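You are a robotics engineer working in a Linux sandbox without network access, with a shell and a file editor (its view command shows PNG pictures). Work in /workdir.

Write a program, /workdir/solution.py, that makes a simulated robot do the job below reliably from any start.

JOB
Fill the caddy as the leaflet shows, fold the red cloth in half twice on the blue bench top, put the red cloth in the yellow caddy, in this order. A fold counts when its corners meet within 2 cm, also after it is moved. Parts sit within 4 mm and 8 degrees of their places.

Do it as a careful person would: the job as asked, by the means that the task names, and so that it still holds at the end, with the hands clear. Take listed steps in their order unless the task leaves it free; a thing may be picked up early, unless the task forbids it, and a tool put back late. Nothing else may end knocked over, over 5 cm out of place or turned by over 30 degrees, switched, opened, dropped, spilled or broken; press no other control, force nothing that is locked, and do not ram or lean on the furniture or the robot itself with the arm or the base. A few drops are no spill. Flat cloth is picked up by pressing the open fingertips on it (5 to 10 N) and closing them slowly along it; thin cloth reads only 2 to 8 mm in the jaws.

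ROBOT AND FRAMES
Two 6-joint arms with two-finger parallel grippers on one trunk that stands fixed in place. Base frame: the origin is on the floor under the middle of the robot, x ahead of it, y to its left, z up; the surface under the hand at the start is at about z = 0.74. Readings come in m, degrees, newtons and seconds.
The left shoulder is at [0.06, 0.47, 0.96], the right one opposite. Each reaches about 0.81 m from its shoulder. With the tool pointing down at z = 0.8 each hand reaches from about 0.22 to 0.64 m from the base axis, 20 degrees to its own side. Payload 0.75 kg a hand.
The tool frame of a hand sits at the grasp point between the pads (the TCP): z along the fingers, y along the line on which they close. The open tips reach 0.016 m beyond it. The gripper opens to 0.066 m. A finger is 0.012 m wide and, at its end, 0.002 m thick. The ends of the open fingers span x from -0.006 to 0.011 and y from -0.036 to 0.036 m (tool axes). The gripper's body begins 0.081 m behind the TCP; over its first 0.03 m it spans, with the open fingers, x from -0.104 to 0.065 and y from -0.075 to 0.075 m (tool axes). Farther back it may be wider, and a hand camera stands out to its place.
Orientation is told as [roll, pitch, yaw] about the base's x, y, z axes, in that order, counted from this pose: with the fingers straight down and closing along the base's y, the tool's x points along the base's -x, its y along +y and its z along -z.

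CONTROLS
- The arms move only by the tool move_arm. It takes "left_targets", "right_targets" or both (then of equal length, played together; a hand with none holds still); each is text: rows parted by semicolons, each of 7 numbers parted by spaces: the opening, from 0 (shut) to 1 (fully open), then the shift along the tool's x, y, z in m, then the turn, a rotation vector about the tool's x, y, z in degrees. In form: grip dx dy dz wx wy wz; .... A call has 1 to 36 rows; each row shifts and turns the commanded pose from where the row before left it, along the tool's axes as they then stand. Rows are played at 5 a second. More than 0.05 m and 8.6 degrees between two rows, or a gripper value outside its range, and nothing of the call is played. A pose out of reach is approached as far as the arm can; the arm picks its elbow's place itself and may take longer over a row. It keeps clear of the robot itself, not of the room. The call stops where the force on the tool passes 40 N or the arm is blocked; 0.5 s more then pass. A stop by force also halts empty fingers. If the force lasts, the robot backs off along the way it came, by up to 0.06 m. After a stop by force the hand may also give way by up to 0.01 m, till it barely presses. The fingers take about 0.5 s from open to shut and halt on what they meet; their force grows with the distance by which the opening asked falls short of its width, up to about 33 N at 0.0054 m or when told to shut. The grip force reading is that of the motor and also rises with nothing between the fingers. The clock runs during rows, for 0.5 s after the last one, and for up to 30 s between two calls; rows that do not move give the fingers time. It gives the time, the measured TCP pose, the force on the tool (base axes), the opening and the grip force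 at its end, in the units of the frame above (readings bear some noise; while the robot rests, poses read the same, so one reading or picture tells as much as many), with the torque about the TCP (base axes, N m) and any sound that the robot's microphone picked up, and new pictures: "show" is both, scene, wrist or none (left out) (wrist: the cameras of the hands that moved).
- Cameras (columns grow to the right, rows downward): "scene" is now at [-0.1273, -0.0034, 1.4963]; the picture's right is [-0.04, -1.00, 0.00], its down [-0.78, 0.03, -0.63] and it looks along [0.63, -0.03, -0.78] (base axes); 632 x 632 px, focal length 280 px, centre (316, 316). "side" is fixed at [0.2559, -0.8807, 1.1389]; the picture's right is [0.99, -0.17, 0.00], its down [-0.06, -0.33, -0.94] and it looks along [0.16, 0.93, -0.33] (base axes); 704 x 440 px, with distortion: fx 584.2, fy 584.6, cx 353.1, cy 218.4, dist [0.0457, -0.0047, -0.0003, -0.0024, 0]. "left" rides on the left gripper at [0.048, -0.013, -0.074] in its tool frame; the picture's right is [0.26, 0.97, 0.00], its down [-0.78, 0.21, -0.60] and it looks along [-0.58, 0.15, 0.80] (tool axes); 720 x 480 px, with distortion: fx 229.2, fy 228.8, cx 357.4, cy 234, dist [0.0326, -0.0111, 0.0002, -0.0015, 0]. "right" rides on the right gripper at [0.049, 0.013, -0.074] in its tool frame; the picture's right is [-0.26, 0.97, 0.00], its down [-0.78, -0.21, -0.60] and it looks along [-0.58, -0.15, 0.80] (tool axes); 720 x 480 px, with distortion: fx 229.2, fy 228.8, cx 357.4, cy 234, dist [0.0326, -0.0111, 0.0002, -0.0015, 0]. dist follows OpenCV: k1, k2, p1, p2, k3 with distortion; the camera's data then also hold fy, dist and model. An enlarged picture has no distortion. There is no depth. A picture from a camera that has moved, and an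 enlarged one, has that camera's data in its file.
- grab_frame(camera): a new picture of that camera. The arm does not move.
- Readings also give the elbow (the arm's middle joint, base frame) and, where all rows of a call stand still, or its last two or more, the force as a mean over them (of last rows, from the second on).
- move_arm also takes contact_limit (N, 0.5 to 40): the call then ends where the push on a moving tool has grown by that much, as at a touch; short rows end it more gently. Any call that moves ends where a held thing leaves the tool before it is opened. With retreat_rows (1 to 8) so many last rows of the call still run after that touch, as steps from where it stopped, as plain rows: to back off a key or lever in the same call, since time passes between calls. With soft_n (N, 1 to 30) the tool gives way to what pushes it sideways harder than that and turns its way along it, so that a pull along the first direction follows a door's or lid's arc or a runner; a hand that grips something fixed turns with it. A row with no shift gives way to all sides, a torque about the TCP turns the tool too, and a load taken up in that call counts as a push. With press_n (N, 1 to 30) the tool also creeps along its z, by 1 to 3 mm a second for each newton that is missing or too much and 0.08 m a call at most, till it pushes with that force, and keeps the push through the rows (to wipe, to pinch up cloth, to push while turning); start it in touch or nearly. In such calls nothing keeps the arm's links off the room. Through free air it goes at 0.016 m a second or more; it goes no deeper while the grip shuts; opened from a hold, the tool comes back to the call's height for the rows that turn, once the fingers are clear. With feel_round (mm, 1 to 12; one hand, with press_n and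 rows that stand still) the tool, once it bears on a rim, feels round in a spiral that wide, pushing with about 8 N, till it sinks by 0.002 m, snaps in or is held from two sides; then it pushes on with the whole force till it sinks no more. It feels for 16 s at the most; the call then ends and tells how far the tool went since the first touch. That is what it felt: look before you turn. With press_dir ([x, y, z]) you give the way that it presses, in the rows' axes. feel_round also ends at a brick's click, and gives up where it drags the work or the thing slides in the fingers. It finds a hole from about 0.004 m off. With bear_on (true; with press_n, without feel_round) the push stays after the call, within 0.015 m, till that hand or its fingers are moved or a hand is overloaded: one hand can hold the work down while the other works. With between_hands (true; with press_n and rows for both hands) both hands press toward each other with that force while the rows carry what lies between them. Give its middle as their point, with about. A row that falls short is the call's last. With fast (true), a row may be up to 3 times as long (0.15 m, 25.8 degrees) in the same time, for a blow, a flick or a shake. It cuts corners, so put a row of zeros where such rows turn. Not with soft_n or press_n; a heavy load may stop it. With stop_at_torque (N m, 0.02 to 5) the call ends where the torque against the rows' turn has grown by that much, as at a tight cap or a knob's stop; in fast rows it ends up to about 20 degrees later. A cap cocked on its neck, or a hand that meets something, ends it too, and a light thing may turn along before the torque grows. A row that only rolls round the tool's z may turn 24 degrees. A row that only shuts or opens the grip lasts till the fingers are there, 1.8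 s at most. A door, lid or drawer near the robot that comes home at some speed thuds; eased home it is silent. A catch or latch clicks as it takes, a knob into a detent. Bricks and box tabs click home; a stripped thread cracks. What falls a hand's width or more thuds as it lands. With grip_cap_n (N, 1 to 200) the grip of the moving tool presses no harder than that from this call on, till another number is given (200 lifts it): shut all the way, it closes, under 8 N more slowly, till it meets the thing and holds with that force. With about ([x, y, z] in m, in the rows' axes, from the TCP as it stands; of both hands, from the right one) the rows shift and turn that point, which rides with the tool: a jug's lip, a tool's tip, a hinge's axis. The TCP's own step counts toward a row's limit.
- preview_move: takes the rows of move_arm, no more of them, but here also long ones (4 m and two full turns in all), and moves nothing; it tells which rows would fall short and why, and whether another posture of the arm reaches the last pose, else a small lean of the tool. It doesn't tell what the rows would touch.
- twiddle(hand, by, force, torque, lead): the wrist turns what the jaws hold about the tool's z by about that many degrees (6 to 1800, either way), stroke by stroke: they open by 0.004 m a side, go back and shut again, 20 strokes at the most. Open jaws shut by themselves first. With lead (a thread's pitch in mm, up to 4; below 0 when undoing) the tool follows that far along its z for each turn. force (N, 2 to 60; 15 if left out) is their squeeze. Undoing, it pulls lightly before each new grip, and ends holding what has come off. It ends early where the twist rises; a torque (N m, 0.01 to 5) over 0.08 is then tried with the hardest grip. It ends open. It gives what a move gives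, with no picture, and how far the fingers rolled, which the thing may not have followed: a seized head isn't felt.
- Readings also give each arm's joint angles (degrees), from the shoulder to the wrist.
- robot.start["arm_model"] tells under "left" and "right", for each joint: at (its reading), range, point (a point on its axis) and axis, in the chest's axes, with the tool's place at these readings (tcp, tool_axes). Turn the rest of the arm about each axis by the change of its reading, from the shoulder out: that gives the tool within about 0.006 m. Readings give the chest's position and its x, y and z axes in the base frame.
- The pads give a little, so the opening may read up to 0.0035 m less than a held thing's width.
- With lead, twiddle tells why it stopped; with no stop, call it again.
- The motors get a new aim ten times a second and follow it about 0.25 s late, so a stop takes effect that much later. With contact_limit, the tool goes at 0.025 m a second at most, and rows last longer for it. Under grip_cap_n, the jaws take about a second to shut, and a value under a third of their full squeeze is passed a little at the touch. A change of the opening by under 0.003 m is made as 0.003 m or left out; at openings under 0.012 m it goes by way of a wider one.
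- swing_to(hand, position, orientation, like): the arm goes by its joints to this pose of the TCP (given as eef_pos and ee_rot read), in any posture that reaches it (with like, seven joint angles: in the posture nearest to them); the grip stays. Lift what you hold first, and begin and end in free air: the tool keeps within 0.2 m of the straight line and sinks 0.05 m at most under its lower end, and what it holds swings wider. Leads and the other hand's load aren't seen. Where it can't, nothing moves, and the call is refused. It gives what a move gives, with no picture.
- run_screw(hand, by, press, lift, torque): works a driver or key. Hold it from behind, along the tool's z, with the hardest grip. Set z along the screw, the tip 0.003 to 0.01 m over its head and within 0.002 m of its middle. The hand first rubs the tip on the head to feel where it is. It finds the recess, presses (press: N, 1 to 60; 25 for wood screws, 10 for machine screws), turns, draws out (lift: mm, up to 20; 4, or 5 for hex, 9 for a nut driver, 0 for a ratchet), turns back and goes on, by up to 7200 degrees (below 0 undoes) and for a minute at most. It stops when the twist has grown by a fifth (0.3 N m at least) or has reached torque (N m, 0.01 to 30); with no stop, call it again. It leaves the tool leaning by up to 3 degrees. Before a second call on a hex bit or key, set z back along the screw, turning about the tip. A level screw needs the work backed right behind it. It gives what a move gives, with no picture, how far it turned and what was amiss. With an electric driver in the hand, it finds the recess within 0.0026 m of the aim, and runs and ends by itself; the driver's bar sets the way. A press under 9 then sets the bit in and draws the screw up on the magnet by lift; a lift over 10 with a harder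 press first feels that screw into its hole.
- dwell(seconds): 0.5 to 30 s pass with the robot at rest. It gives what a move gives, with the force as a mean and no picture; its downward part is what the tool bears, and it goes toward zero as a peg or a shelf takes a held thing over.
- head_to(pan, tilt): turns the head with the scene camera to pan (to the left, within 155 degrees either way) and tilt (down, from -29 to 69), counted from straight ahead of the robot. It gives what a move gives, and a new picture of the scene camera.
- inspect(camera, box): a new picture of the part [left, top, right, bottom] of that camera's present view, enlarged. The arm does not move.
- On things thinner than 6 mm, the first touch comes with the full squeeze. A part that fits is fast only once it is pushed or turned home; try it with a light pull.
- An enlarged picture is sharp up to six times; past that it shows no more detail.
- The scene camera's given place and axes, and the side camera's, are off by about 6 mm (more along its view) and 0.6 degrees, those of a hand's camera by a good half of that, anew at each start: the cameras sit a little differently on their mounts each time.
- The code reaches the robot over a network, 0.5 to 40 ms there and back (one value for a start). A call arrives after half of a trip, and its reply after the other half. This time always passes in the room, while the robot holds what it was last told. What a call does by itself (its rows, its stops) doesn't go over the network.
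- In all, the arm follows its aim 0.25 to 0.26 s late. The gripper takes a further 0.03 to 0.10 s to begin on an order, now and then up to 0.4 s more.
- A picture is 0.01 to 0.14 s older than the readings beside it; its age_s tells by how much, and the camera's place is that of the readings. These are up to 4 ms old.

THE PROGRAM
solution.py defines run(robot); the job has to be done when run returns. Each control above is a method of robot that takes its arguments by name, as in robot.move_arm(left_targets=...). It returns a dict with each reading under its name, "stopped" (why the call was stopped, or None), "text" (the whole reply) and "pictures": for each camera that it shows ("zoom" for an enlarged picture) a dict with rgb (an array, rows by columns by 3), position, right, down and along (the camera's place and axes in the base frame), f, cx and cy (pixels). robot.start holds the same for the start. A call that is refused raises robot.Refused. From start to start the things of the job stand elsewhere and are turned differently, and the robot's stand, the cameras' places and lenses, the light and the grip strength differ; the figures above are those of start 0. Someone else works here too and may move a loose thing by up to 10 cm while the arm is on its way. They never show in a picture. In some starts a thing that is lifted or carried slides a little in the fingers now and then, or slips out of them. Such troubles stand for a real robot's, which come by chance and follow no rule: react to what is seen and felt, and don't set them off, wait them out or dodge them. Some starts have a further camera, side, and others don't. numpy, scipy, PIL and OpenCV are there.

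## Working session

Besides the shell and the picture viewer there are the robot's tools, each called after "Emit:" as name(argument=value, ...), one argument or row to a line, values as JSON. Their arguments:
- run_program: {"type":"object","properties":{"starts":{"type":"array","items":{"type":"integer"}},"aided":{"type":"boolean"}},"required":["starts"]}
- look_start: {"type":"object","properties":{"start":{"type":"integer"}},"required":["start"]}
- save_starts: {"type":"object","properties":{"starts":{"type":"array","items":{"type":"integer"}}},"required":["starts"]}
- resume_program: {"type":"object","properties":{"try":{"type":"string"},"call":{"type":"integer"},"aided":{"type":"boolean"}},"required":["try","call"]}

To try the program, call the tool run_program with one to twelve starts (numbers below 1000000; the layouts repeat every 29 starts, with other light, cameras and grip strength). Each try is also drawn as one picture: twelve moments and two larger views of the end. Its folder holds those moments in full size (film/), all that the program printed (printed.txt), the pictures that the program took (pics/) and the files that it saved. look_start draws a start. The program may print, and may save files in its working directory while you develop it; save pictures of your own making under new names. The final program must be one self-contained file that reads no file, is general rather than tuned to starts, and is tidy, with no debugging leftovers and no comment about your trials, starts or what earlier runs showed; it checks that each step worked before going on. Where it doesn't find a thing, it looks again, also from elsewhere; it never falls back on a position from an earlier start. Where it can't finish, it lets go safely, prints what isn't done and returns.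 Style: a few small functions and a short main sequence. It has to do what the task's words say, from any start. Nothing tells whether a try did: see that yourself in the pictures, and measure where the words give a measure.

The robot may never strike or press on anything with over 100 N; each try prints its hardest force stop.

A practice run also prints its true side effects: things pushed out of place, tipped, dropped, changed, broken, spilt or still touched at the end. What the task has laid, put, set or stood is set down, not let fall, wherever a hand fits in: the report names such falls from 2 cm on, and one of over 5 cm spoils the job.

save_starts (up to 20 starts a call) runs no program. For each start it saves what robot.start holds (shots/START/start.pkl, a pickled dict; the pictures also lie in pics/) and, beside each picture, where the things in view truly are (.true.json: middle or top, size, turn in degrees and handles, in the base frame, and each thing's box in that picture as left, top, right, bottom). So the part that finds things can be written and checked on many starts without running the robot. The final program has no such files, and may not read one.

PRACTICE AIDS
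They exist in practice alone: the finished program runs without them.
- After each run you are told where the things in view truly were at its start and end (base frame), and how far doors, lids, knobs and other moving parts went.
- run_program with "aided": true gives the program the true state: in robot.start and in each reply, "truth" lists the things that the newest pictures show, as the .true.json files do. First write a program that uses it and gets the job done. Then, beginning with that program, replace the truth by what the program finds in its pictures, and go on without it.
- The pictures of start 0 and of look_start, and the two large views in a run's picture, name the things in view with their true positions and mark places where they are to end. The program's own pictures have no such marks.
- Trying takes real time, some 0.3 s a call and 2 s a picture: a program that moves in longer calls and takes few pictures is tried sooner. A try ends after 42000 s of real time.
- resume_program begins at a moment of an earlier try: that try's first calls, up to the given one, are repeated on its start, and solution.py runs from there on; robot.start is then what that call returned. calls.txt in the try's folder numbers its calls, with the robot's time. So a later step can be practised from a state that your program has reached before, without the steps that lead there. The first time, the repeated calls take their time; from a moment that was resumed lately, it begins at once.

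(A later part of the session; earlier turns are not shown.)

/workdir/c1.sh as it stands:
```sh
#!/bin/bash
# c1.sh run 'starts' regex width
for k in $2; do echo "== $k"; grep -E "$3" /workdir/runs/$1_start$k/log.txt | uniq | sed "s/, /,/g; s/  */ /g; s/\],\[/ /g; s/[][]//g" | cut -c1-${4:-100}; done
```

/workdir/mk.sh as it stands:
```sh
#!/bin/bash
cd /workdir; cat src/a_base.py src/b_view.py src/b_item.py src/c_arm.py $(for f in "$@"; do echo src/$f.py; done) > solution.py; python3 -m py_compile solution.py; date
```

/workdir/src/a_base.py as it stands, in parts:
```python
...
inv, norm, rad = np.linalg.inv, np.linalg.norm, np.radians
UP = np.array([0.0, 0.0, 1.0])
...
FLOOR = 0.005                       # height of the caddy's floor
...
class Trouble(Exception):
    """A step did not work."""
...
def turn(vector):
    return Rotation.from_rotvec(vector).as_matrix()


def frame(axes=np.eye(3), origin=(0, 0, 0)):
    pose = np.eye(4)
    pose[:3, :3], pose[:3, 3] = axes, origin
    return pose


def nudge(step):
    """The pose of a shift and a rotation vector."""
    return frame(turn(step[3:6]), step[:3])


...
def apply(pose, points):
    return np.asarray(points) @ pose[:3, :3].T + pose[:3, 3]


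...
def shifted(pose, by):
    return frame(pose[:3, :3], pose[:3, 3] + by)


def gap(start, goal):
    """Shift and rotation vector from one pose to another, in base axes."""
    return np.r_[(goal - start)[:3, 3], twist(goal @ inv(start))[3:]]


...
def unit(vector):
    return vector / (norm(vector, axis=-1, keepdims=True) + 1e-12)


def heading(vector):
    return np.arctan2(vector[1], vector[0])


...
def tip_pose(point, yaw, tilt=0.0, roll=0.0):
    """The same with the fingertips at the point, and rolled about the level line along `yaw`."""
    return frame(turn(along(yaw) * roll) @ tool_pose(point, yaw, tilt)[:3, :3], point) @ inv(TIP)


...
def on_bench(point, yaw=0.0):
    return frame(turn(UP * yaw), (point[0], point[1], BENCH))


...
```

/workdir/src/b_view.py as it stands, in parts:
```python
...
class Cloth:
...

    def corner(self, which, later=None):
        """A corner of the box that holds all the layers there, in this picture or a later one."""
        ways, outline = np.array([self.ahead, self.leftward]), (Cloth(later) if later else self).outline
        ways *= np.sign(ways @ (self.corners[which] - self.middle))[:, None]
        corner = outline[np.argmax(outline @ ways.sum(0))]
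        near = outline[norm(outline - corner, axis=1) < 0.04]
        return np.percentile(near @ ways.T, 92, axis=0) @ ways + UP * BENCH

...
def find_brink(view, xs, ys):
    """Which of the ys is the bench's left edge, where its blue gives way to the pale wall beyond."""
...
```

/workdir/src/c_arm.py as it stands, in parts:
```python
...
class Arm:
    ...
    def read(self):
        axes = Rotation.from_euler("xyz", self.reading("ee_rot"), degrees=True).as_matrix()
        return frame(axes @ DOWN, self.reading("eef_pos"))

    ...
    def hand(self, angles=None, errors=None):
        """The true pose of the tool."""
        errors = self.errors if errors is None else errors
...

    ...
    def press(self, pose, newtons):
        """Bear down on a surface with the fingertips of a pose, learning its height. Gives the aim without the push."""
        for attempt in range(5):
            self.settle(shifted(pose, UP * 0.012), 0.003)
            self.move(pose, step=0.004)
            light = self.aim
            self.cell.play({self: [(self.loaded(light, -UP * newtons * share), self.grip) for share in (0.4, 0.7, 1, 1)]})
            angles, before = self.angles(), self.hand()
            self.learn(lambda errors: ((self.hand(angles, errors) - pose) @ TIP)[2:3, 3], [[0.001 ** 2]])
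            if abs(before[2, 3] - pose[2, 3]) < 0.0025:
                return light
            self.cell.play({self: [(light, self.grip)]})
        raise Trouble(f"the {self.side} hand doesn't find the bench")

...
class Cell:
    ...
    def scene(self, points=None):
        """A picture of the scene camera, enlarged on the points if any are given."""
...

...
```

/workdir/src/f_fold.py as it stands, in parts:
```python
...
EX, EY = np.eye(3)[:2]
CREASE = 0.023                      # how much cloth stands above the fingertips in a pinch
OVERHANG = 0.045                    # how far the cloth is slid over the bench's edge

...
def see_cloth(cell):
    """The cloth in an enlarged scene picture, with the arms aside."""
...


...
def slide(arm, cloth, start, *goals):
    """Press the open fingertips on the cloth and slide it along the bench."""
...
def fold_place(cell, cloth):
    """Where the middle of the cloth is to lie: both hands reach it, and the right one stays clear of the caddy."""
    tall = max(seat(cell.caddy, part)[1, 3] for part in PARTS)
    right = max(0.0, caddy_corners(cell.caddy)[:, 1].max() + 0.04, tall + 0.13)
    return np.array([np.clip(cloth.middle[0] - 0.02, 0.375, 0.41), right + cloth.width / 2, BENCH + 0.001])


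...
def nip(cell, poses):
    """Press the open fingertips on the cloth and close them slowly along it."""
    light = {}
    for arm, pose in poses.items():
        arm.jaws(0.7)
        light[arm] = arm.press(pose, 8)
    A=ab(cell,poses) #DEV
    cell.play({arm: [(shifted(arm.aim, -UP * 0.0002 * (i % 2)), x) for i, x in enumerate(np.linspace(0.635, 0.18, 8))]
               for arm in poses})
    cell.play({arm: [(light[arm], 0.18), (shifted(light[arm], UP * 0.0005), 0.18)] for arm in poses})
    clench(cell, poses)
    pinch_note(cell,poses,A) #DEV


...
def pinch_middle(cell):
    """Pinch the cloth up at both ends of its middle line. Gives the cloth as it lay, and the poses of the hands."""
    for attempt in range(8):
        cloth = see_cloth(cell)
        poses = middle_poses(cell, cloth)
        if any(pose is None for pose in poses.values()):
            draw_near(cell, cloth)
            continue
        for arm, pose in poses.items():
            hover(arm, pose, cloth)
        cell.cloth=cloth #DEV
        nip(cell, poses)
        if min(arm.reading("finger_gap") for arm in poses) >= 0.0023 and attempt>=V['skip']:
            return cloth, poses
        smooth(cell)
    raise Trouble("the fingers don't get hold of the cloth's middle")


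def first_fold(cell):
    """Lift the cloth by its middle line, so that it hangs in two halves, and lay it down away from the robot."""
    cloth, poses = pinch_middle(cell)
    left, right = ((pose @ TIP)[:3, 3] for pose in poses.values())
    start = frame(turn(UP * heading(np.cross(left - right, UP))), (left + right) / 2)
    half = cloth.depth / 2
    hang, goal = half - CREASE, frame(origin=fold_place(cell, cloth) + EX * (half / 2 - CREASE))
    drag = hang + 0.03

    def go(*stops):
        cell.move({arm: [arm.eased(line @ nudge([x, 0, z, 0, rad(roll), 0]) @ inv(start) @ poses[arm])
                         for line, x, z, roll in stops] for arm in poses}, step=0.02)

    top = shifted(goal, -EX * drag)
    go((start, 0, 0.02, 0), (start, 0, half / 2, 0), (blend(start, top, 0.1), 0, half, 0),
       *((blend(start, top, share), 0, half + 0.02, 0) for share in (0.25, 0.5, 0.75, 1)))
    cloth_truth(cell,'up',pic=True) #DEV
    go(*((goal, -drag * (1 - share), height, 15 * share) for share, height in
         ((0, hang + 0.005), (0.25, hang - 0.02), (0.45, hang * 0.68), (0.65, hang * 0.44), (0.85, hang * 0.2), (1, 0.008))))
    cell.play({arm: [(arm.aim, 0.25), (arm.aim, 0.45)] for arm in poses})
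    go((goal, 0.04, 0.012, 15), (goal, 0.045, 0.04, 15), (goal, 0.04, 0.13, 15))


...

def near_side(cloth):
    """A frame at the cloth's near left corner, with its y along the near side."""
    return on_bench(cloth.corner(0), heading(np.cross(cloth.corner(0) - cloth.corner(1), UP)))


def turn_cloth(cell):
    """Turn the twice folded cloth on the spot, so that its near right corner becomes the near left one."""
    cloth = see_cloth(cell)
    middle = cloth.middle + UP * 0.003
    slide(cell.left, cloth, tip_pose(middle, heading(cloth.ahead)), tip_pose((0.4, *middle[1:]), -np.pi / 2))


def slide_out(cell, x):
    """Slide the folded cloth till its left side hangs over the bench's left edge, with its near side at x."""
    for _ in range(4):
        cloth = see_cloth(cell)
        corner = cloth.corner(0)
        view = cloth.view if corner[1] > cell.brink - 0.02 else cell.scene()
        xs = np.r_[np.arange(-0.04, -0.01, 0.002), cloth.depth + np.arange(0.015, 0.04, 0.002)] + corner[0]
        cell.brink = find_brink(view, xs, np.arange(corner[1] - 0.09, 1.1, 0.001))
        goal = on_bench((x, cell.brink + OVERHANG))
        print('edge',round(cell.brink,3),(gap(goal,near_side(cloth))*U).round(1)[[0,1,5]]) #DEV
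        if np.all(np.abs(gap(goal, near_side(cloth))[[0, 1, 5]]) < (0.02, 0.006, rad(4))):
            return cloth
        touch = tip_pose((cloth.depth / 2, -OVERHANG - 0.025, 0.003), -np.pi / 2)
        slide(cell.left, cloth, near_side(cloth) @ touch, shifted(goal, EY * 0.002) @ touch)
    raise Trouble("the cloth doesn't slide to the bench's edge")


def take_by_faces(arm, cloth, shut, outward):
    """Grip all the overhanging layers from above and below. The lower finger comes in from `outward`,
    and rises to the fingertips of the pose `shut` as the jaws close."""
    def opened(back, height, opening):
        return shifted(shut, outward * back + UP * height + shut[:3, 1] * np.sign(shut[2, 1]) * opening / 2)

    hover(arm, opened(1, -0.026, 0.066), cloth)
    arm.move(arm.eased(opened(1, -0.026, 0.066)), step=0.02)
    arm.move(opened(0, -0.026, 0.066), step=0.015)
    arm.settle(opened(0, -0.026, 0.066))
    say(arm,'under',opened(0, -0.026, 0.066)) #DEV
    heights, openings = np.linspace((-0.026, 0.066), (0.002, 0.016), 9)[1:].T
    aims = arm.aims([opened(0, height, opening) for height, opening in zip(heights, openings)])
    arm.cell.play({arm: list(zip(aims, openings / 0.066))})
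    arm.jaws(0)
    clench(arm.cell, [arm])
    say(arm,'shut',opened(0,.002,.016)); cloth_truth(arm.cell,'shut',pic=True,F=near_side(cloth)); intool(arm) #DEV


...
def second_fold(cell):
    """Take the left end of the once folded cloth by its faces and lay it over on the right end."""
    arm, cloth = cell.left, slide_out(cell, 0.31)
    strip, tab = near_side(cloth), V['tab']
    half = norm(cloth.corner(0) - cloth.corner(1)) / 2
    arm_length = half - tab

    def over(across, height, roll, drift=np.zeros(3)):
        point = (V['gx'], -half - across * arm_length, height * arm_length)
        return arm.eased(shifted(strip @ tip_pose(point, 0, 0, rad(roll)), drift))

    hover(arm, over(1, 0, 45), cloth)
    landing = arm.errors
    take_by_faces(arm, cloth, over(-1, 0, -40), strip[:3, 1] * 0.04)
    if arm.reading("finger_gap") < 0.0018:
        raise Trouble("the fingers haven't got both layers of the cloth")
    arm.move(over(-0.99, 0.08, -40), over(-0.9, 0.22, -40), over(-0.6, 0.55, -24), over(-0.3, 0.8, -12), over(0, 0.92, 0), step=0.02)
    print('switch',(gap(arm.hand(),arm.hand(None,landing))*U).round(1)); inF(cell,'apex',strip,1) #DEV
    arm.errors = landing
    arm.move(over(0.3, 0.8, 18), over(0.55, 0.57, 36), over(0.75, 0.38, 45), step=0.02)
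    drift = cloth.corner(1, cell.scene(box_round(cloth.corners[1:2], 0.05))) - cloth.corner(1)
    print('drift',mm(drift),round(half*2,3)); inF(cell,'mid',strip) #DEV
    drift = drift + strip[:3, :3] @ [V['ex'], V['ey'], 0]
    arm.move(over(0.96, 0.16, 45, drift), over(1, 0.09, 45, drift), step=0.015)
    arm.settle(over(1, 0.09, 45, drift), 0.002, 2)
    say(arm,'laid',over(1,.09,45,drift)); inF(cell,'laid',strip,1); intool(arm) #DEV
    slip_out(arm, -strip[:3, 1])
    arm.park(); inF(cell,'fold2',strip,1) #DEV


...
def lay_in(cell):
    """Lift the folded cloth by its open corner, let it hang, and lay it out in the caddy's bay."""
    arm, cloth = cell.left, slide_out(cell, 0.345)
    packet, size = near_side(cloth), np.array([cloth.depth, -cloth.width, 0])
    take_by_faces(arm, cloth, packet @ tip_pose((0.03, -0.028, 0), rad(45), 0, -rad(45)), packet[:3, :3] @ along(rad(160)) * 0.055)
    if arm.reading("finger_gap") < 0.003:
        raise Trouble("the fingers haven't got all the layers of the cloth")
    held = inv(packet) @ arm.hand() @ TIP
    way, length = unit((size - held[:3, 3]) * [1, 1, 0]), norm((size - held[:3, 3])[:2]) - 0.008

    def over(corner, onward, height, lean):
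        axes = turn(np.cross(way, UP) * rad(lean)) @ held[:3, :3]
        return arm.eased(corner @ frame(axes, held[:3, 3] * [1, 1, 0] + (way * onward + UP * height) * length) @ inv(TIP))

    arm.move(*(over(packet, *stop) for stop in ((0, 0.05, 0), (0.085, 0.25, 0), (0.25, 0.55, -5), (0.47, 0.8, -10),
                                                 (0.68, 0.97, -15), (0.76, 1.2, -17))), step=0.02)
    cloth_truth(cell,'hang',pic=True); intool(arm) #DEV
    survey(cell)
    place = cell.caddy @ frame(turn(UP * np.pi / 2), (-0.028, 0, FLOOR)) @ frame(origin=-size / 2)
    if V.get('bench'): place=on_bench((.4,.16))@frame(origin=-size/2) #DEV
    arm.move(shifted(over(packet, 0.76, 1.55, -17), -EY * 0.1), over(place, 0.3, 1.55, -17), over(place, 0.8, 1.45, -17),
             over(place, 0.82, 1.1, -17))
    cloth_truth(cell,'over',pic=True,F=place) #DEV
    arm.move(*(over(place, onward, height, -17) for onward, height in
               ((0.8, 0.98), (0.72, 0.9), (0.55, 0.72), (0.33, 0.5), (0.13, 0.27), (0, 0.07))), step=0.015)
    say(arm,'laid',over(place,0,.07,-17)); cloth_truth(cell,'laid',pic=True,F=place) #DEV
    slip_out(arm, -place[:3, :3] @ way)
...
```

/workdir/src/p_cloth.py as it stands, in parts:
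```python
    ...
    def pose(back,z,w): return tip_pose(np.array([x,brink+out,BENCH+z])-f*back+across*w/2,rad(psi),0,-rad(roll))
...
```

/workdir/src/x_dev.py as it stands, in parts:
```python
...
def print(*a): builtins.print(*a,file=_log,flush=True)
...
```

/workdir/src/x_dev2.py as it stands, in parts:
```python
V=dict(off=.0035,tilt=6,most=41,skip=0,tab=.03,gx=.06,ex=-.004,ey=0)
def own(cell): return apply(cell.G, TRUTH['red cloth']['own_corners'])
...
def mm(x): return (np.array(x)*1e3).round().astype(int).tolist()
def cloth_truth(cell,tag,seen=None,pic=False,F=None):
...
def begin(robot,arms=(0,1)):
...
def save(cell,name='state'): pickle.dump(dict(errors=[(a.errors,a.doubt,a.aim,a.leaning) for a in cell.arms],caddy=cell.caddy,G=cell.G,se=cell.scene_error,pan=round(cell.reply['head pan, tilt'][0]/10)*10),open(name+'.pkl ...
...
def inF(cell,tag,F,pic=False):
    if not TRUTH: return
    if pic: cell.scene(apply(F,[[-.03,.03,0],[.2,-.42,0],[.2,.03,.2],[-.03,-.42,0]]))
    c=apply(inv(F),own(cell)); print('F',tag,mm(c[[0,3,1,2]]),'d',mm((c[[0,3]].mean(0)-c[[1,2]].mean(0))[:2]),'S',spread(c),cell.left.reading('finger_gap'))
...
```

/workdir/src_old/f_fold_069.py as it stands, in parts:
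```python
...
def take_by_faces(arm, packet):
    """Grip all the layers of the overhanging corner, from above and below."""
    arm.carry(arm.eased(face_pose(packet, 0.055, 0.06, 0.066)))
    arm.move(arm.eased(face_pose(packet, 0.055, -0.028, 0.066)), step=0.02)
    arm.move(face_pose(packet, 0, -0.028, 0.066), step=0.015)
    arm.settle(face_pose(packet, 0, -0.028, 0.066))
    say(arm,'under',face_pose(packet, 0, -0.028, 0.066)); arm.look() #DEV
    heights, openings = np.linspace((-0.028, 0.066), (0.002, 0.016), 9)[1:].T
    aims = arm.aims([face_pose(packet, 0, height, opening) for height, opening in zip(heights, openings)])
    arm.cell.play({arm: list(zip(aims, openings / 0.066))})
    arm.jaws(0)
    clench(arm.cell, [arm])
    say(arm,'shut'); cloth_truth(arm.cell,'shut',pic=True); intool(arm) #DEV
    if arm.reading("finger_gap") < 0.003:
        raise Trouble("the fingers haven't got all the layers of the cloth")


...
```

```bash
cd /workdir; python3 - <<'EOF'
s=open('src/f_fold.py').read()
def rep(a,b):
    global s
    assert s.count(a)==1,(a,s.count(a)); s=s.replace(a,b)
rep("OVERHANG = 0.045  ","OVERHANG = 0.034  ")
rep("np.clip(cloth.middle[0] - 0.02, 0.375, 0.41)","np.clip(cloth.middle[0] - 0.02, 0.395, 0.41)")
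rep(">= 0.0023 and",">= 0.0017 and")
rep("lay it down away from the robot","lay it down toward the robot")
rep("fold_place(cell, cloth) + EX * (half / 2 - CREASE)","fold_place(cell, cloth) - EX * (half / 2 - CREASE)")
rep("line @ nudge([x, 0, z, 0, rad(roll), 0])","line @ nudge([-x, 0, z, 0, -rad(roll), 0])")
rep("top = shifted(goal, -EX * drag)","top = shifted(goal, EX * drag)")
a=s.index("def near_side(cloth)"); b=s.index("def take_by_faces")
s=s[:a]+'''def turn_cloth(cell):
    """Turn the twice folded cloth round on the spot, so that its open corner becomes the near left one."""
    cloth = see_cloth(cell)
    middle = cloth.middle + UP * 0.003
    slide(cell.left, cloth, tip_pose(middle, heading(cloth.leftward)),
          *(tip_pose((0.42, *middle[1:]), yaw) for yaw in (0, -np.pi / 2)))


def slide_out(cell, left, right, x):
    """Slide the folded cloth till its left side hangs over the bench's left edge, and its middle is at x.

    left and right are the corners of its open side. What hangs over droops, so it is measured from the right one.
    Gives the cloth, a frame at that left corner, and the length of the side.
    """
    cloth = see_cloth(cell)
    length = (cloth.corner(left) - cloth.corner(right)) @ cloth.leftward
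    for _ in range(4):
        way = cloth.near_line()
        corner = on_bench(cloth.corner(right) + way * length, heading(way) - np.pi / 2)
        across = apply(inv(corner), cloth.middle)[0]
        xs = cloth.middle[0] + np.outer([-1, 1], cloth.depth / 2 + np.arange(0.015, 0.04, 0.002)).ravel()
        cell.brink = find_brink(cloth.view if corner[1, 3] > cell.brink - 0.02 else cell.scene(), xs,
                                np.arange(corner[1, 3] - 0.09, 1.1, 0.001))
        goal = on_bench((x - across, cell.brink + OVERHANG))
        print('edge',round(cell.brink,3),(gap(goal,corner)*U).round(1)[[0,1,5]],round(length,3)); inF(cell,'edge',corner) #DEV
        if np.all(np.abs(gap(goal, corner)[[0, 1, 5]]) < (0.02, 0.005, rad(4))):
            return cloth, corner, length
        touch = tip_pose((across, -OVERHANG - 0.03, 0.003), -np.pi / 2)
        slide(cell.left, cloth, corner @ touch, goal @ touch)
        cloth = see_cloth(cell)
    raise Trouble("the cloth doesn't slide to the bench's edge")


'''+s[b:]
rep("cloth_truth(arm.cell,'shut',pic=True,F=near_side(cloth))","cloth_truth(arm.cell,'shut',pic=True)")
rep('''    arm, cloth = cell.left, slide_out(cell, 0.31)
    strip, tab = near_side(cloth), V['tab']
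    half = norm(cloth.corner(0) - cloth.corner(1)) / 2
    arm_length = half - tab
''','''    arm, (cloth, strip, length) = cell.left, slide_out(cell, 3, 2, 0.375)
    half = length / 2
    arm_length = half - V['tab']
''')
rep("point = (V['gx'], -half","point = (-V['gx'], -half")
rep("over(-1, 0, -40), strip[:3, 1] * 0.04)","over(-1, 0, -45), strip[:3, 1] * 0.035)")
rep("over(-0.99, 0.08, -40), over(-0.9, 0.22, -40), over(-0.6, 0.55, -24)","over(-0.97, 0.08, -45), over(-0.88, 0.22, -45), over(-0.6, 0.55, -26)")
rep('''    arm, cloth = cell.left, slide_out(cell, 0.345)
    packet, size = near_side(cloth), np.array([cloth.depth, -cloth.width, 0])
''','''    arm, (cloth, packet, width) = cell.left, slide_out(cell, 0, 1, 0.42)
    size = np.array([cloth.depth, -width, 0])
''')
rep("tip_pose((0.03, -0.028, 0), rad(45)","tip_pose((0.03, -0.024, 0), rad(45)")
rep("cell.caddy @ frame(turn(UP * np.pi / 2), (-0.028, 0, FLOOR)) @ frame(origin=-size / 2)","cell.caddy @ frame(origin=np.array([-0.028, 0, FLOOR]) - size / 2)")
rep("        light[arm] = arm.press(pose, 8)\n","        light[arm] = arm.press(pose, 8)\n        print('press',arm.side[0],mm(arm.touched[:3,3]-pose[:3,3]),mm(arm.hand()[:3,3]-pose[:3,3])) #DEV\n")
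open('src/f_fold.py','w').write(s)

s=open('src/c_arm.py').read()
rep("            light = self.aim\n","            light = self.aim\n            self.touched=self.hand() #DEV\n")
open('src/c_arm.py','w').write(s)

s=open('src/b_view.py').read()
rep('''    def corner(self, which, later=None):''','''    def near_line(self):
        """The way to the left along the straight middle of the near side."""
        across, onward = ((self.outline - self.corners[1]) @ way for way in (self.leftward, self.ahead))
        side = (np.abs(onward) < 0.025) & (across > 0.02) & (across < self.width - 0.05)
        if side.sum() < 10:
            raise Trouble("the cloth is out of shape")
        return unit(self.leftward + self.ahead * np.polyfit(across[side], onward[side], 1)[0])

    def corner(self, which, later=None):''')
open('src/b_view.py','w').write(s)

s=open('src/x_dev2.py').read()
rep("tab=.03,gx=.06,ex=-.004","tab=.024,gx=.06,ex=.004")
rep("[[-.03,.03,0],[.2,-.42,0],[.2,.03,.2],[-.03,-.42,0]]","[[-.18,.03,0],[.05,-.42,0],[.05,.03,.2],[-.18,-.42,0]]")
open('src/x_dev2.py','w').write(s)
EOF
cat > src/g2.py <<'EOF'
@guarded
def run(robot):
    cell,k=begin(robot); V['bench']=1
    V.update({12:dict(tilt=16),16:dict(tilt=22),23:dict(tilt=16)}.get(k,{})); print(k,V)
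    first_fold(cell); see_cloth(cell); save(cell)
    second_fold(cell); see_cloth(cell); save(cell,'state2')
    turn_cloth(cell); lay_in(cell)
EOF
./mk.sh d_fill e_haul f_fold x_dev x_dev2 g2
```

```text
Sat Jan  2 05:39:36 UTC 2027
```

Emit:
run_program(
  starts=[6,12,21,16,19,22,23,28],
  aided=true,
)

```text
start 6: the program ran to its end; ended at 175 s after 144 calls; force stops 1, the hardest at 40 N; side effects: tap cloth is still touched; picture: runs/084_start6/film.png
truly, at the start (base frame, m): red capped bottle middle [0.347, -0.332, 0.782], turned 48.0 degrees; green capped bottle middle [0.399, -0.254, 0.782], turned -22.0 degrees; blue capped bottle middle [0.354, -0.482, 0.782], turned -89.0 degrees; purple capped bottle middle [0.318, -0.593, 0.782], turned -29.0 degrees; small spirit bottle middle [0.311, -0.209, 0.785], turned -120.0 degrees; thermometer case middle [0.661, -0.174, 0.807], turned -106.0 degrees; black labelling marker middle [0.674, -0.128, 0.807], turned -106.0 degrees; red cloth middle [0.455, 0.02, 0.741], its own corners [[0.285, 0.205, 0.741], [0.318, -0.176, 0.742], [0.616, -0.159, 0.741], [0.583, 0.221, 0.741]], 100% lying open; blue bench top top [0.61, -0.095, 0.74], turned -90.0 degrees; yellow caddy top [0.574, -0.518, 0.745], turned 119.0 degrees; yellow caddy middle [0.56, -0.494, 0.757], turned 119.0 degrees; pen stand middle [0.667, -0.151, 0.755], turned -106.0 degrees
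truly, at the end (base frame, m): red capped bottle middle [0.347, -0.332, 0.782], turned 48.0 degrees; green capped bottle middle [0.399, -0.254, 0.782], turned -22.0 degrees; blue capped bottle middle [0.354, -0.482, 0.782], turned -89.0 degrees; purple capped bottle middle [0.318, -0.593, 0.782], turned -29.0 degrees; small spirit bottle middle [0.311, -0.209, 0.785], turned -120.0 degrees; thermometer case middle [0.661, -0.174, 0.807], turned -106.0 degrees; black labelling marker middle [0.674, -0.128, 0.807], turned -106.0 degrees; red cloth middle [0.413, 0.464, 0.747], its own corners [[0.354, 0.559, 0.757], [0.362, 0.542, 0.733], [0.365, 0.548, 0.735], [0.35, 0.553, 0.757]], 26% lying open; blue bench top top [0.61, -0.095, 0.74], turned -90.0 degrees; yellow caddy top [0.574, -0.518, 0.745], turned 119.0 degrees

start 12: the program ran to its end; ended at 118 s after 97 calls; force stops 0; side effects: none; picture: runs/084_start12/film.png
truly, at the start (base frame, m): red capped bottle middle [0.269, -0.446, 0.782], turned -63.0 degrees; green capped bottle middle [0.274, -0.356, 0.782], turned -107.0 degrees; blue capped bottle middle [0.263, -0.554, 0.782], turned -49.0 degrees; purple capped bottle middle [0.42, -0.227, 0.782], turned 9.0 degrees; small spirit bottle middle [0.35, -0.222, 0.785], turned 122.0 degrees; thermometer case middle [0.643, -0.229, 0.807], turned -94.0 degrees; black labelling marker middle [0.646, -0.181, 0.807], turned -94.0 degrees; red cloth middle [0.415, 0.072, 0.741], its own corners [[0.259, 0.269, 0.741], [0.263, -0.113, 0.742], [0.562, -0.119, 0.741], [0.558, 0.263, 0.741]], 100% lying open; blue bench top top [0.56, -0.095, 0.74], turned -90.0 degrees; yellow caddy top [0.467, -0.477, 0.745], turned 75.0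 degrees; yellow caddy middle [0.474, -0.45, 0.757], turned 75.0 degrees; leaflet middle [0.682, 0.089, 0.873], turned -89.0 degrees; pen stand middle [0.645, -0.205, 0.755], turned -94.0 degrees
truly, at the end (base frame, m): red capped bottle middle [0.269, -0.446, 0.782], turned -63.0 degrees; green capped bottle middle [0.274, -0.356, 0.782], turned -107.0 degrees; blue capped bottle middle [0.263, -0.554, 0.782], turned -49.0 degrees; purple capped bottle middle [0.42, -0.227, 0.782], turned 9.0 degrees; small spirit bottle middle [0.35, -0.222, 0.785], turned 122.0 degrees; thermometer case middle [0.643, -0.229, 0.807], turned -94.0 degrees; black labelling marker middle [0.646, -0.181, 0.807], turned -94.0 degrees; red cloth middle [0.373, 0.358, 0.742], its own corners [[0.427, 0.559, 0.73], [0.45, 0.18, 0.741], [0.451, 0.168, 0.742], [0.433, 0.549, 0.741]], 54% lying open; blue bench top top [0.56, -0.095, 0.74], turned -90.0 degrees; yellow caddy top [0.467, -0.477, 0.745], turned 75.0 degrees; yellow caddy middle [0.474, -0.45, 0.757], turned 75.0 degrees

start 21: the program ran to its end; ended at 218 s after 173 calls; force stops 0; side effects: none; picture: runs/084_start21/film.png
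truly, at the start (base frame, m): red capped bottle middle [0.276, -0.443, 0.782], turned 178.0 degrees; green capped bottle middle [0.284, -0.244, 0.782], turned 101.0 degrees; blue capped bottle middle [0.326, -0.587, 0.782], turned 141.0 degrees; purple capped bottle middle [0.334, -0.172, 0.782], turned 89.0 degrees; small spirit bottle middle [0.439, -0.173, 0.785], turned -179.0 degrees; thermometer case middle [0.614, -0.236, 0.807], turned -87.0 degrees; black labelling marker middle [0.612, -0.188, 0.807], turned -87.0 degrees; red cloth middle [0.377, 0.079, 0.741], its own corners [[0.209, 0.266, 0.741], [0.237, -0.115, 0.742], [0.536, -0.102, 0.741], [0.508, 0.278, 0.741]], 100% lying open; blue bench top top [0.56, -0.045, 0.74], turned -90.0 degrees; yellow caddy top [0.447, -0.434, 0.745], turned 91.0 degrees; yellow caddy middle [0.447, -0.406, 0.757], turned 91.0 degrees; pen stand middle [0.613, -0.212, 0.755], turned -87.0 degrees
truly, at the end (base frame, m): red capped bottle middle [0.276, -0.443, 0.782], turned 178.0 degrees; green capped bottle middle [0.284, -0.244, 0.782], turned 101.0 degrees; blue capped bottle middle [0.326, -0.587, 0.782], turned 141.0 degrees; purple capped bottle middle [0.334, -0.172, 0.782], turned 89.0 degrees; small spirit bottle middle [0.439, -0.173, 0.785], turned -179.0 degrees; thermometer case middle [0.614, -0.236, 0.807], turned -87.0 degrees; black labelling marker middle [0.612, -0.188, 0.807], turned -87.0 degrees; red cloth middle [0.385, 0.198, 0.749], its own corners [[0.282, 0.08, 0.741], [0.289, 0.26, 0.741], [0.286, 0.287, 0.741], [0.324, 0.293, 0.747]], 34% lying open; blue bench top top [0.56, -0.045, 0.74], turned -90.0 degrees; yellow caddy top [0.447, -0.434, 0.745], turned 91.0 degrees

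start 16: the program ran to its end; ended at 199 s after 163 calls; force stops 1, the hardest at 48 N; side effects: tap cloth is still touched; picture: runs/084_start16/film.png
truly, at the start (base frame, m): red capped bottle middle [0.245, -0.377, 0.782], turned -179.0 degrees; green capped bottle middle [0.29, -0.186, 0.782], turned -55.0 degrees; blue capped bottle middle [0.268, -0.467, 0.782], turned 67.0 degrees; purple capped bottle middle [0.285, -0.256, 0.782], turned -70.0 degrees; small spirit bottle middle [0.296, -0.33, 0.785], turned 51.0 degrees; thermometer case middle [0.594, -0.124, 0.807], turned -88.0 degrees; black labelling marker middle [0.593, -0.076, 0.807], turned -88.0 degrees; red cloth middle [0.383, 0.118, 0.741], its own corners [[0.239, 0.324, 0.741], [0.221, -0.058, 0.742], [0.518, -0.081, 0.741], [0.537, 0.3, 0.741]], 100% lying open; blue bench top top [0.56, 0.005, 0.74], turned -90.0 degrees; yellow caddy top [0.521, -0.32, 0.745], turned -121.0 degrees; yellow caddy middle [0.507, -0.344, 0.757], turned -121.0 degrees; pen stand middle [0.593, -0.1, 0.755], turned -88.0 degrees; leaflet middle [0.765, 0.106, 0.873], turned -94.0 degrees
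truly, at the end (base frame, m): red capped bottle middle [0.245, -0.377, 0.782], turned -179.0 degrees; green capped bottle middle [0.29, -0.186, 0.782], turned -55.0 degrees; blue capped bottle middle [0.268, -0.467, 0.782], turned 67.0 degrees; purple capped bottle middle [0.285, -0.256, 0.782], turned -70.0 degrees; small spirit bottle middle [0.296, -0.33, 0.785], turned 51.0 degrees; thermometer case middle [0.594, -0.124, 0.807], turned -88.0 degrees; black labelling marker middle [0.593, -0.076, 0.807], turned -88.0 degrees; red cloth middle [0.408, 0.561, 0.745], its own corners [[0.338, 0.658, 0.748], [0.349, 0.632, 0.741], [0.329, 0.639, 0.741], [0.331, 0.659, 0.749]], 28% lying open; blue bench top top [0.56, 0.005, 0.74], turned -90.0 degrees; yellow caddy top [0.521, -0.32, 0.745], turned -121.0 degrees

start 19: the program ran to its end; ended at 103 s after 79 calls; force stops 0; side effects: none; picture: runs/084_start19/film.png
truly, at the start (base frame, m): red capped bottle middle [0.289, -0.35, 0.782], turned 92.0 degrees; green capped bottle middle [0.371, -0.133, 0.782], turned 115.0 degrees; blue capped bottle middle [0.24, -0.276, 0.782], turned -91.0 degrees; purple capped bottle middle [0.265, -0.432, 0.782], turned -9.0 degrees; small spirit bottle middle [0.232, -0.227, 0.785], turned -100.0 degrees; thermometer case middle [0.604, -0.099, 0.807], turned -100.0 degrees; black labelling marker middle [0.612, -0.052, 0.807], turned -100.0 degrees; red cloth middle [0.418, 0.088, 0.741], its own corners [[0.254, 0.279, 0.741], [0.274, -0.103, 0.742], [0.573, -0.097, 0.741], [0.553, 0.285, 0.741]], 100% lying open; blue bench top top [0.56, 0.005, 0.74], turned -90.0 degrees; yellow caddy top [0.509, -0.32, 0.745], turned -172.0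 degrees; yellow caddy middle [0.481, -0.324, 0.757], turned -172.0 degrees; pen stand middle [0.608, -0.076, 0.755], turned -100.0 degrees; leaflet middle [0.769, 0.062, 0.873], turned -94.0 degrees
truly, at the end (base frame, m): red capped bottle middle [0.289, -0.35, 0.782], turned 92.0 degrees; green capped bottle middle [0.37, -0.14, 0.782], turned 115.0 degrees; blue capped bottle middle [0.24, -0.276, 0.782], turned -91.0 degrees; purple capped bottle middle [0.265, -0.432, 0.782], turned -9.0 degrees; small spirit bottle middle [0.232, -0.227, 0.785], turned -100.0 degrees; thermometer case middle [0.604, -0.099, 0.807], turned -100.0 degrees; black labelling marker middle [0.612, -0.052, 0.807], turned -100.0 degrees; red cloth middle [0.374, 0.46, 0.742], its own corners [[0.433, 0.659, 0.73], [0.444, 0.279, 0.741], [0.448, 0.268, 0.742], [0.437, 0.65, 0.741]], 55% lying open; blue bench top top [0.56, 0.005, 0.74], turned -90.0 degrees; yellow caddy top [0.509, -0.32, 0.745], turned -172.0 degrees

start 22: the program ran to its end; ended at 226 s after 181 calls; force stops 0; side effects: none; picture: runs/084_start22/film.png
truly, at the start (base frame, m): red capped bottle middle [0.297, -0.306, 0.782], turned -107.0 degrees; green capped bottle middle [0.274, -0.135, 0.782], turned -90.0 degrees; blue capped bottle middle [0.319, -0.209, 0.782], turned -173.0 degrees; purple capped bottle middle [0.34, -0.522, 0.782], turned 178.0 degrees; small spirit bottle middle [0.29, -0.4, 0.785], turned 161.0 degrees; thermometer case middle [0.663, -0.127, 0.807], turned -81.0 degrees; black labelling marker middle [0.655, -0.08, 0.807], turned -81.0 degrees; red cloth middle [0.388, 0.114, 0.741], its own corners [[0.209, 0.29, 0.741], [0.261, -0.089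, 0.742], [0.558, -0.057, 0.741], [0.506, 0.321, 0.741]], 100% lying open; blue bench top top [0.56, 0.005, 0.74], turned -90.0 degrees; yellow caddy top [0.554, -0.321, 0.745], turned 172.0 degrees; yellow caddy middle [0.526, -0.317, 0.757], turned 172.0 degrees; pen stand middle [0.659, -0.104, 0.755], turned -81.0 degrees; leaflet middle [0.727, 0.201, 0.873], turned -99.0 degrees
truly, at the end (base frame, m): red capped bottle middle [0.297, -0.306, 0.782], turned -107.0 degrees; green capped bottle middle [0.274, -0.135, 0.782], turned -90.0 degrees; blue capped bottle middle [0.319, -0.209, 0.782], turned -173.0 degrees; purple capped bottle middle [0.34, -0.522, 0.782], turned 178.0 degrees; small spirit bottle middle [0.29, -0.4, 0.785], turned 161.0 degrees; thermometer case middle [0.663, -0.127, 0.807], turned -81.0 degrees; black labelling marker middle [0.655, -0.08, 0.807], turned -81.0 degrees; red cloth middle [0.381, 0.154, 0.746], its own corners [[0.318, 0.237, 0.748], [0.303, 0.234, 0.741], [0.308, 0.243, 0.741], [0.318, 0.236, 0.746]], 27% lying open; blue bench top top [0.56, 0.005, 0.74], turned -90.0 degrees; yellow caddy top [0.554, -0.321, 0.745], turned 172.0 degrees

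start 23: the program ran to its end; ended at 119 s after 94 calls; force stops 0; side effects: none; picture: runs/084_start23/film.png
truly, at the start (base frame, m): red capped bottle middle [0.268, -0.536, 0.782], turned 158.0 degrees; green capped bottle middle [0.476, -0.12, 0.782], turned 154.0 degrees; blue capped bottle middle [0.276, -0.342, 0.782], turned -62.0 degrees; purple capped bottle middle [0.237, -0.421, 0.782], turned -87.0 degrees; small spirit bottle middle [0.385, -0.136, 0.785], turned 146.0 degrees; thermometer case middle [0.615, -0.082, 0.807], turned -71.0 degrees; black labelling marker middle [0.599, -0.037, 0.807], turned -71.0 degrees; red cloth middle [0.385, 0.134, 0.741], its own corners [[0.227, 0.329, 0.741], [0.236, -0.053, 0.742], [0.534, -0.055, 0.741], [0.526, 0.327, 0.741]], 100% lying open; blue bench top top [0.56, 0.005, 0.74], turned -90.0 degrees; yellow caddy top [0.453, -0.36, 0.745], turned 12.0 degrees; pen stand middle [0.607, -0.06, 0.755], turned -71.0 degrees; yellow caddy middle [0.48, -0.354, 0.757], turned 12.0 degrees; leaflet middle [0.773, 0.085, 0.873], turned -90.0 degrees
truly, at the end (base frame, m): red capped bottle middle [0.268, -0.536, 0.782], turned 158.0 degrees; green capped bottle middle [0.476, -0.12, 0.782], turned 154.0 degrees; blue capped bottle middle [0.276, -0.342, 0.782], turned -62.0 degrees; purple capped bottle middle [0.237, -0.421, 0.782], turned -87.0 degrees; small spirit bottle middle [0.385, -0.136, 0.785], turned 146.0 degrees; thermometer case middle [0.615, -0.082, 0.807], turned -71.0 degrees; black labelling marker middle [0.599, -0.037, 0.807], turned -71.0 degrees; red cloth middle [0.359, 0.464, 0.742], its own corners [[0.413, 0.661, 0.726], [0.433, 0.284, 0.741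], [0.431, 0.273, 0.741], [0.422, 0.654, 0.737]], 53% lying open; blue bench top top [0.56, 0.005, 0.74], turned -90.0 degrees; yellow caddy top [0.453, -0.36, 0.745], turned 12.0 degrees

start 28: the program ran to its end; ended at 104 s after 81 calls; force stops 0; side effects: none; picture: runs/084_start28/film.png
truly, at the start (base frame, m): red capped bottle middle [0.336, -0.406, 0.782], turned -97.0 degrees; green capped bottle middle [0.446, -0.541, 0.782], turned -136.0 degrees; blue capped bottle middle [0.352, -0.308, 0.782], turned -153.0 degrees; purple capped bottle middle [0.453, -0.121, 0.782], turned -34.0 degrees; small spirit bottle middle [0.337, -0.247, 0.785], turned 89.0 degrees; thermometer case middle [0.589, -0.17, 0.807], turned -99.0 degrees; black labelling marker middle [0.596, -0.122, 0.807], turned -99.0 degrees; red cloth middle [0.419, 0.154, 0.741], its own corners [[0.247, 0.337, 0.741], [0.284, -0.044, 0.742], [0.582, -0.024, 0.741], [0.545, 0.356, 0.741]], 100% lying open; blue bench top top [0.56, 0.005, 0.74], turned -90.0 degrees; yellow caddy top [0.593, -0.339, 0.745], turned -178.0 degrees; pen stand middle [0.593, -0.146, 0.755], turned -99.0 degrees; yellow caddy middle [0.565, -0.34, 0.757], turned -178.0 degrees; leaflet middle [0.758, 0.078, 0.873], turned -88.0 degrees
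truly, at the end (base frame, m): red capped bottle middle [0.336, -0.406, 0.782], turned -97.0 degrees; green capped bottle middle [0.446, -0.541, 0.782], turned -136.0 degrees; blue capped bottle middle [0.352, -0.308, 0.782], turned -153.0 degrees; purple capped bottle middle [0.453, -0.121, 0.782], turned -34.0 degrees; small spirit bottle middle [0.337, -0.247, 0.785], turned 89.0 degrees; thermometer case middle [0.589, -0.17, 0.807], turned -99.0 degrees; black labelling marker middle [0.596, -0.122, 0.807], turned -99.0 degrees; red cloth middle [0.375, 0.462, 0.742], its own corners [[0.428, 0.661, 0.728], [0.451, 0.282, 0.741], [0.455, 0.273, 0.742], [0.434, 0.652, 0.739]], 54% lying open; blue bench top top [0.56, 0.005, 0.74], turned -90.0 degrees; yellow caddy top [0.593, -0.339, 0.745], turned -178.0 degrees
```

```bash
cd /workdir; ./c1.sh 084 "6 12 21 16 19 22 23 28" '^(Q|press|edge|<run|F (edge|mid|laid|fold2)|drift|C (in|hang))' 120
```

```text
== 6
press l -1,1,2 0,2,0
press r 2,2,3 2,1,0
Q | t6 2 23,21 =0 g25 | t6 0 21,19 =-2 g24
edge 0.533  54.9 -179. -2.2 0.387
F edge -22,1,1 -17,-11,2 -11,-382,1 -5,-392,2 d -12,382 S 393 0.0301
edge 0.532 -3. -2. 2.3 0.387
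F edge -13,-1,-8 -8,-10,2 -10,-382,1 -5,-392,2 d -3,381 S 390 0.0659
drift 0,2,0 0.387
F mid -18,-348,78 -24,-354,53 -10,-379,1 -5,-390,2 d -14,33 S 87 0.0024
F laid -12,-387,28 -8,-382,18 -10,-379,1 -5,-390,2 d -3,0 S 28 0.0024
F fold2 -16,-389,5 -11,-383,4 -12,-377,1 -7,-387,3 d -4,-4 S 13 0.0267
edge 0.533  2.6 -208. 5.7 0.188
F edge 8,-2,5 3,-8,4 2,-14,1 -3,-3,3 d 6,4 S 14 0.0657
edge 0.533 -5.3 1. -0.1 0.188
F edge 6,-3,4 1,-9,3 0,-17,-7 -5,-8,-8 d 6,7 S 19 0.0657
<run_path>.Trouble: stopped in row 1 (left hand): the force on the tool passed its limit at 40 N (the readings are from 
== 12
press l 1,-1,3 1,-1,0
press r 4,2,6 3,0,0
Q | t6 -11 18,27 =-2 g26 | t16 -8 19,20 =-6 g26
edge 0.532  28. -177. -1. 0.392
F edge -15,-2,1 -8,-16,2 -2,-384,1 -1,-396,2 d -10,381 S 394 0.0296
edge 0.534  1.2 -5. 1.  0.392
F edge -16,-3,-7 -9,-14,2 -1,-385,1 0,-396,2 d -12,381 S 393 0.0655
edge 0.534 -2.9 -2. 1.4 0.392
F edge -15,-5,-10 -9,-15,1 -2,-384,1 -1,-396,2 d -11,380 S 392 0.0655
<run_path>.Trouble: stopped in row 7 (left hand): the arm was blocked; the commanded pose is now the measured one
== 21
press l 0,-1,2 0,-1,0
press r -2,-1,0 -2,0,0
Q | t6 -5 45,29 =-22 g22 | t6 -7 17,24 =0 g22
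edge 0.575  32.7 -228. -2.  0.373
F edge -164,-32,1 -26,1,1 -1,-353,1 -7,-375,1 d -92,349 S 378 0.0294
edge 0.575 -8. 2. 3.5 0.373
F edge -161,-29,1 -32,0,-13 0,-351,1 -6,-374,1 d -93,348 S 378 0.0659
drift -1,-2,0 0.373
F mid -81,-124,22 -28,-338,79 0,-351,1 -5,-373,1 d -52,131 S 261 0.0019
F laid 71,-203,1 -26,-380,33 -1,-356,1 -7,-378,1 d 26,76 S 204 0.0019
F fold2 72,-203,1 -33,-387,8 -1,-356,1 -7,-378,1 d 23,72 S 211 0.0262
edge 0.575  10.6 -192. -0.3 0.217
F edge -4,-213,2 -2,-1,8 -18,-43,1 -24,-22,1 d 18,-74 S 212 0.0659
edge 0.576 12.2 -9. 0.9 0.217
F edge -4,-212,1 -1,1,5 -17,-42,1 -23,-21,0 d 18,-74 S 213 0.0659
edge 0.576  4.9 -4. -0.7 0.217
F edge -4,-212,1 -6,1,-1 -21,-40,1 -29,-20,-1 d 20,-75 S 213 0.0659
C hang 198.3 458,303,181 rel 7,123,124 0,127,124 29,153,149 S 216 pairs 216 8 1.07 0.14 
C in 218.0 286,76,1 rel 6,180,0 3,207,0 41,213,6 S 217 pairs 217 27 0.782 0.34 ('inF',-6,-43 125,-187 154,-26 -16,14 -19
== 16
press l 2,-1,2 2,-1,1
press r -2,0,1 -2,0,0
Q | t6 9 21,20 =8 g24 | t22 -9 46,25 =-29 g24
edge 0.62  34.6 -276. -1.  0.383
F edge -18,1,1 -7,-5,1 -24,-374,1 -6,-386,1 d 3,378 S 387 0.0297
edge 0.621  1.2 -8. -1.2 0.383
F edge -19,-3,-10 -8,-4,-2 -25,-375,1 -7,-385,1 d 3,377 S 383 0.0658
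edge 0.621 -2.4 -7. -0.5 0.383
F edge -19,-2,-10 -9,-4,-2 -26,-376,1 -7,-385,1 d 2,378 S 383 0.0658
edge 0.621 -5.6 -1. 0.1 0.383
F edge -19,-3,-15 -10,-5,-8 -26,-375,1 -7,-385,1 d 3,376 S 382 0.0658
drift 0,0,0 0.383
F mid -25,-358,81 -16,-359,73 -26,-375,1 -7,-384,1 d -4,21 S 86 0.0024
F laid -21,-395,35 -12,-398,26 -26,-375,1 -8,-384,1 d 1,-17 S 40 0.0024
F fold2 -21,-400,4 -13,-401,3 -29,-371,1 -10,-381,1 d 3,-24 S 34 0.0262
edge 0.62  -0.2 -193. 1.4 0.193
F edge 7,-2,4 -2,-1,2 18,-29,1 -2,-22,1 d -5,24 S 34 0.0661
edge 0.621 -4.9 -3. 0.8 0.193
F edge 6,-3,2 -2,-2,1 16,-29,1 -4,-22,1 d -5,23 S 33 0.0661
<run_path>.Trouble: stopped in row 3 (left hand): the force on the tool passed its limit at 48 N (the readings are from 
== 19
press l 1,-2,0 1,-1,0
press r 0,0,0 1,-1,0
Q | t6 -5 18,26 =2 g26 | t6 -5 15,24 =3 g23
edge 0.617  33.3 -258. -0.7 0.39
F edge -14,1,1 -9,-11,2 -8,-381,1 -4,-392,2 d -5,381 S 393 0.0294
edge 0.62  2.6 -3. 0.4 0.39
F edge -13,-1,-10 -9,-10,1 -8,-381,1 -4,-392,2 d -5,381 S 391 0.066
<run_path>.Trouble: stopped in row 7 (left hand): the arm was blocked; the commanded pose is now the measured one
== 22
press l -1,0,1 -1,1,0
press r 3,0,2 3,0,0
Q | t6 -10 19,26 =-3 g24 | t6 -7 22,20 =-9 g25
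edge 0.632  32.3 -277. -1.1 0.389
F edge -12,-3,1 -8,-13,2 -3,-385,1 0,-395,2 d -8,382 S 392 0.0294
edge 0.633  0.7 -7. -0.6 0.389
F edge -15,-4,-6 -11,-12,2 -3,-385,1 -1,-395,2 d -11,382 S 391 0.066
edge 0.633  2.5 -5. -0.6 0.389
F edge -15,-5,-9 -11,-13,1 -2,-385,1 0,-395,2 d -12,381 S 390 0.066
edge 0.633 -2.3 -1. 0.2 0.389
F edge -15,-6,-12 -11,-12,0 -2,-384,1 -1,-394,2 d -12,380 S 389 0.066
drift 0,0,0 0.389
F mid -18,-345,84 -22,-357,54 -2,-384,1 0,-394,2 d -19,38 S 97 0.0022
F laid -14,-385,33 -10,-384,20 -2,-384,1 -1,-395,2 d -10,5 S 35 0.0022
F fold2 -15,-395,9 -9,-388,4 -2,-384,1 -1,-395,2 d -11,-2 S 19 0.0261
edge 0.632  7.1 -202. 5.4 0.189
F edge 19,-6,9 12,-13,5 5,-17,1 3,-6,2 d 12,2 S 19 0.066
edge 0.633 -12.3 -4. 1.7 0.189
F edge 13,-7,6 11,-13,3 3,-18,-4 1,-9,-7 d 10,3 S 18 0.066
C hang 207.5 454,523,260 rel -12,-7,-7 -9,-1,-1 -1,0,-6 S 16 pairs 6 9 1.0 0.13 
C in 225.8 332,237,8 rel -15,-3,-7 -10,6,-7 0,-1,-2 S 17 pairs 2 10 0.769 0.27 ('inF',3,-17 151,-174 138,4 0,-12 0,-195)
== 23
press l 1,-1,3 2,-1,0
press r 2,2,4 2,0,1
Q | t6 -19 19,24 =-14 g26 | t16 -22 15,31 =-6 g20
edge 0.651  29.1 -296. -1.5 0.393
F edge -13,-6,1 -4,-16,1 5,-386,1 3,-398,1 d -13,381 S 392 0.0296
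edge 0.651  2.8 -8. -2.1 0.393
F edge -16,-10,-10 -8,-17,0 4,-387,1 2,-399,1 d -15,380 S 390 0.066
edge 0.651 -4.7 -2. -0.5 0.393
F edge -17,-11,-14 -8,-18,-3 4,-388,1 2,-399,1 d -15,379 S 389 0.066
<run_path>.Trouble: stopped in row 6 (left hand): the arm was blocked; the commanded pose is now the measured one
== 28
press l 0,0,1 0,1,0
press r 3,5,6 3,3,0
Q | t6 -3 20,24 =2 g26 | t6 4 21,18 =2 g26
edge 0.614  34.6 -254. -0.5 0.388
F edge -18,1,1 -12,-11,2 -10,-380,1 -6,-390,2 d -8,380 S 391 0.0296
edge 0.614 -1.4 -0. 1.8 0.388
F edge -18,0,-12 -13,-10,-1 -10,-380,1 -6,-389,2 d -7,380 S 389 0.0655
<run_path>.Trouble: stopped in row 7 (left hand): the arm was blocked; the commanded pose is now the measured one
```

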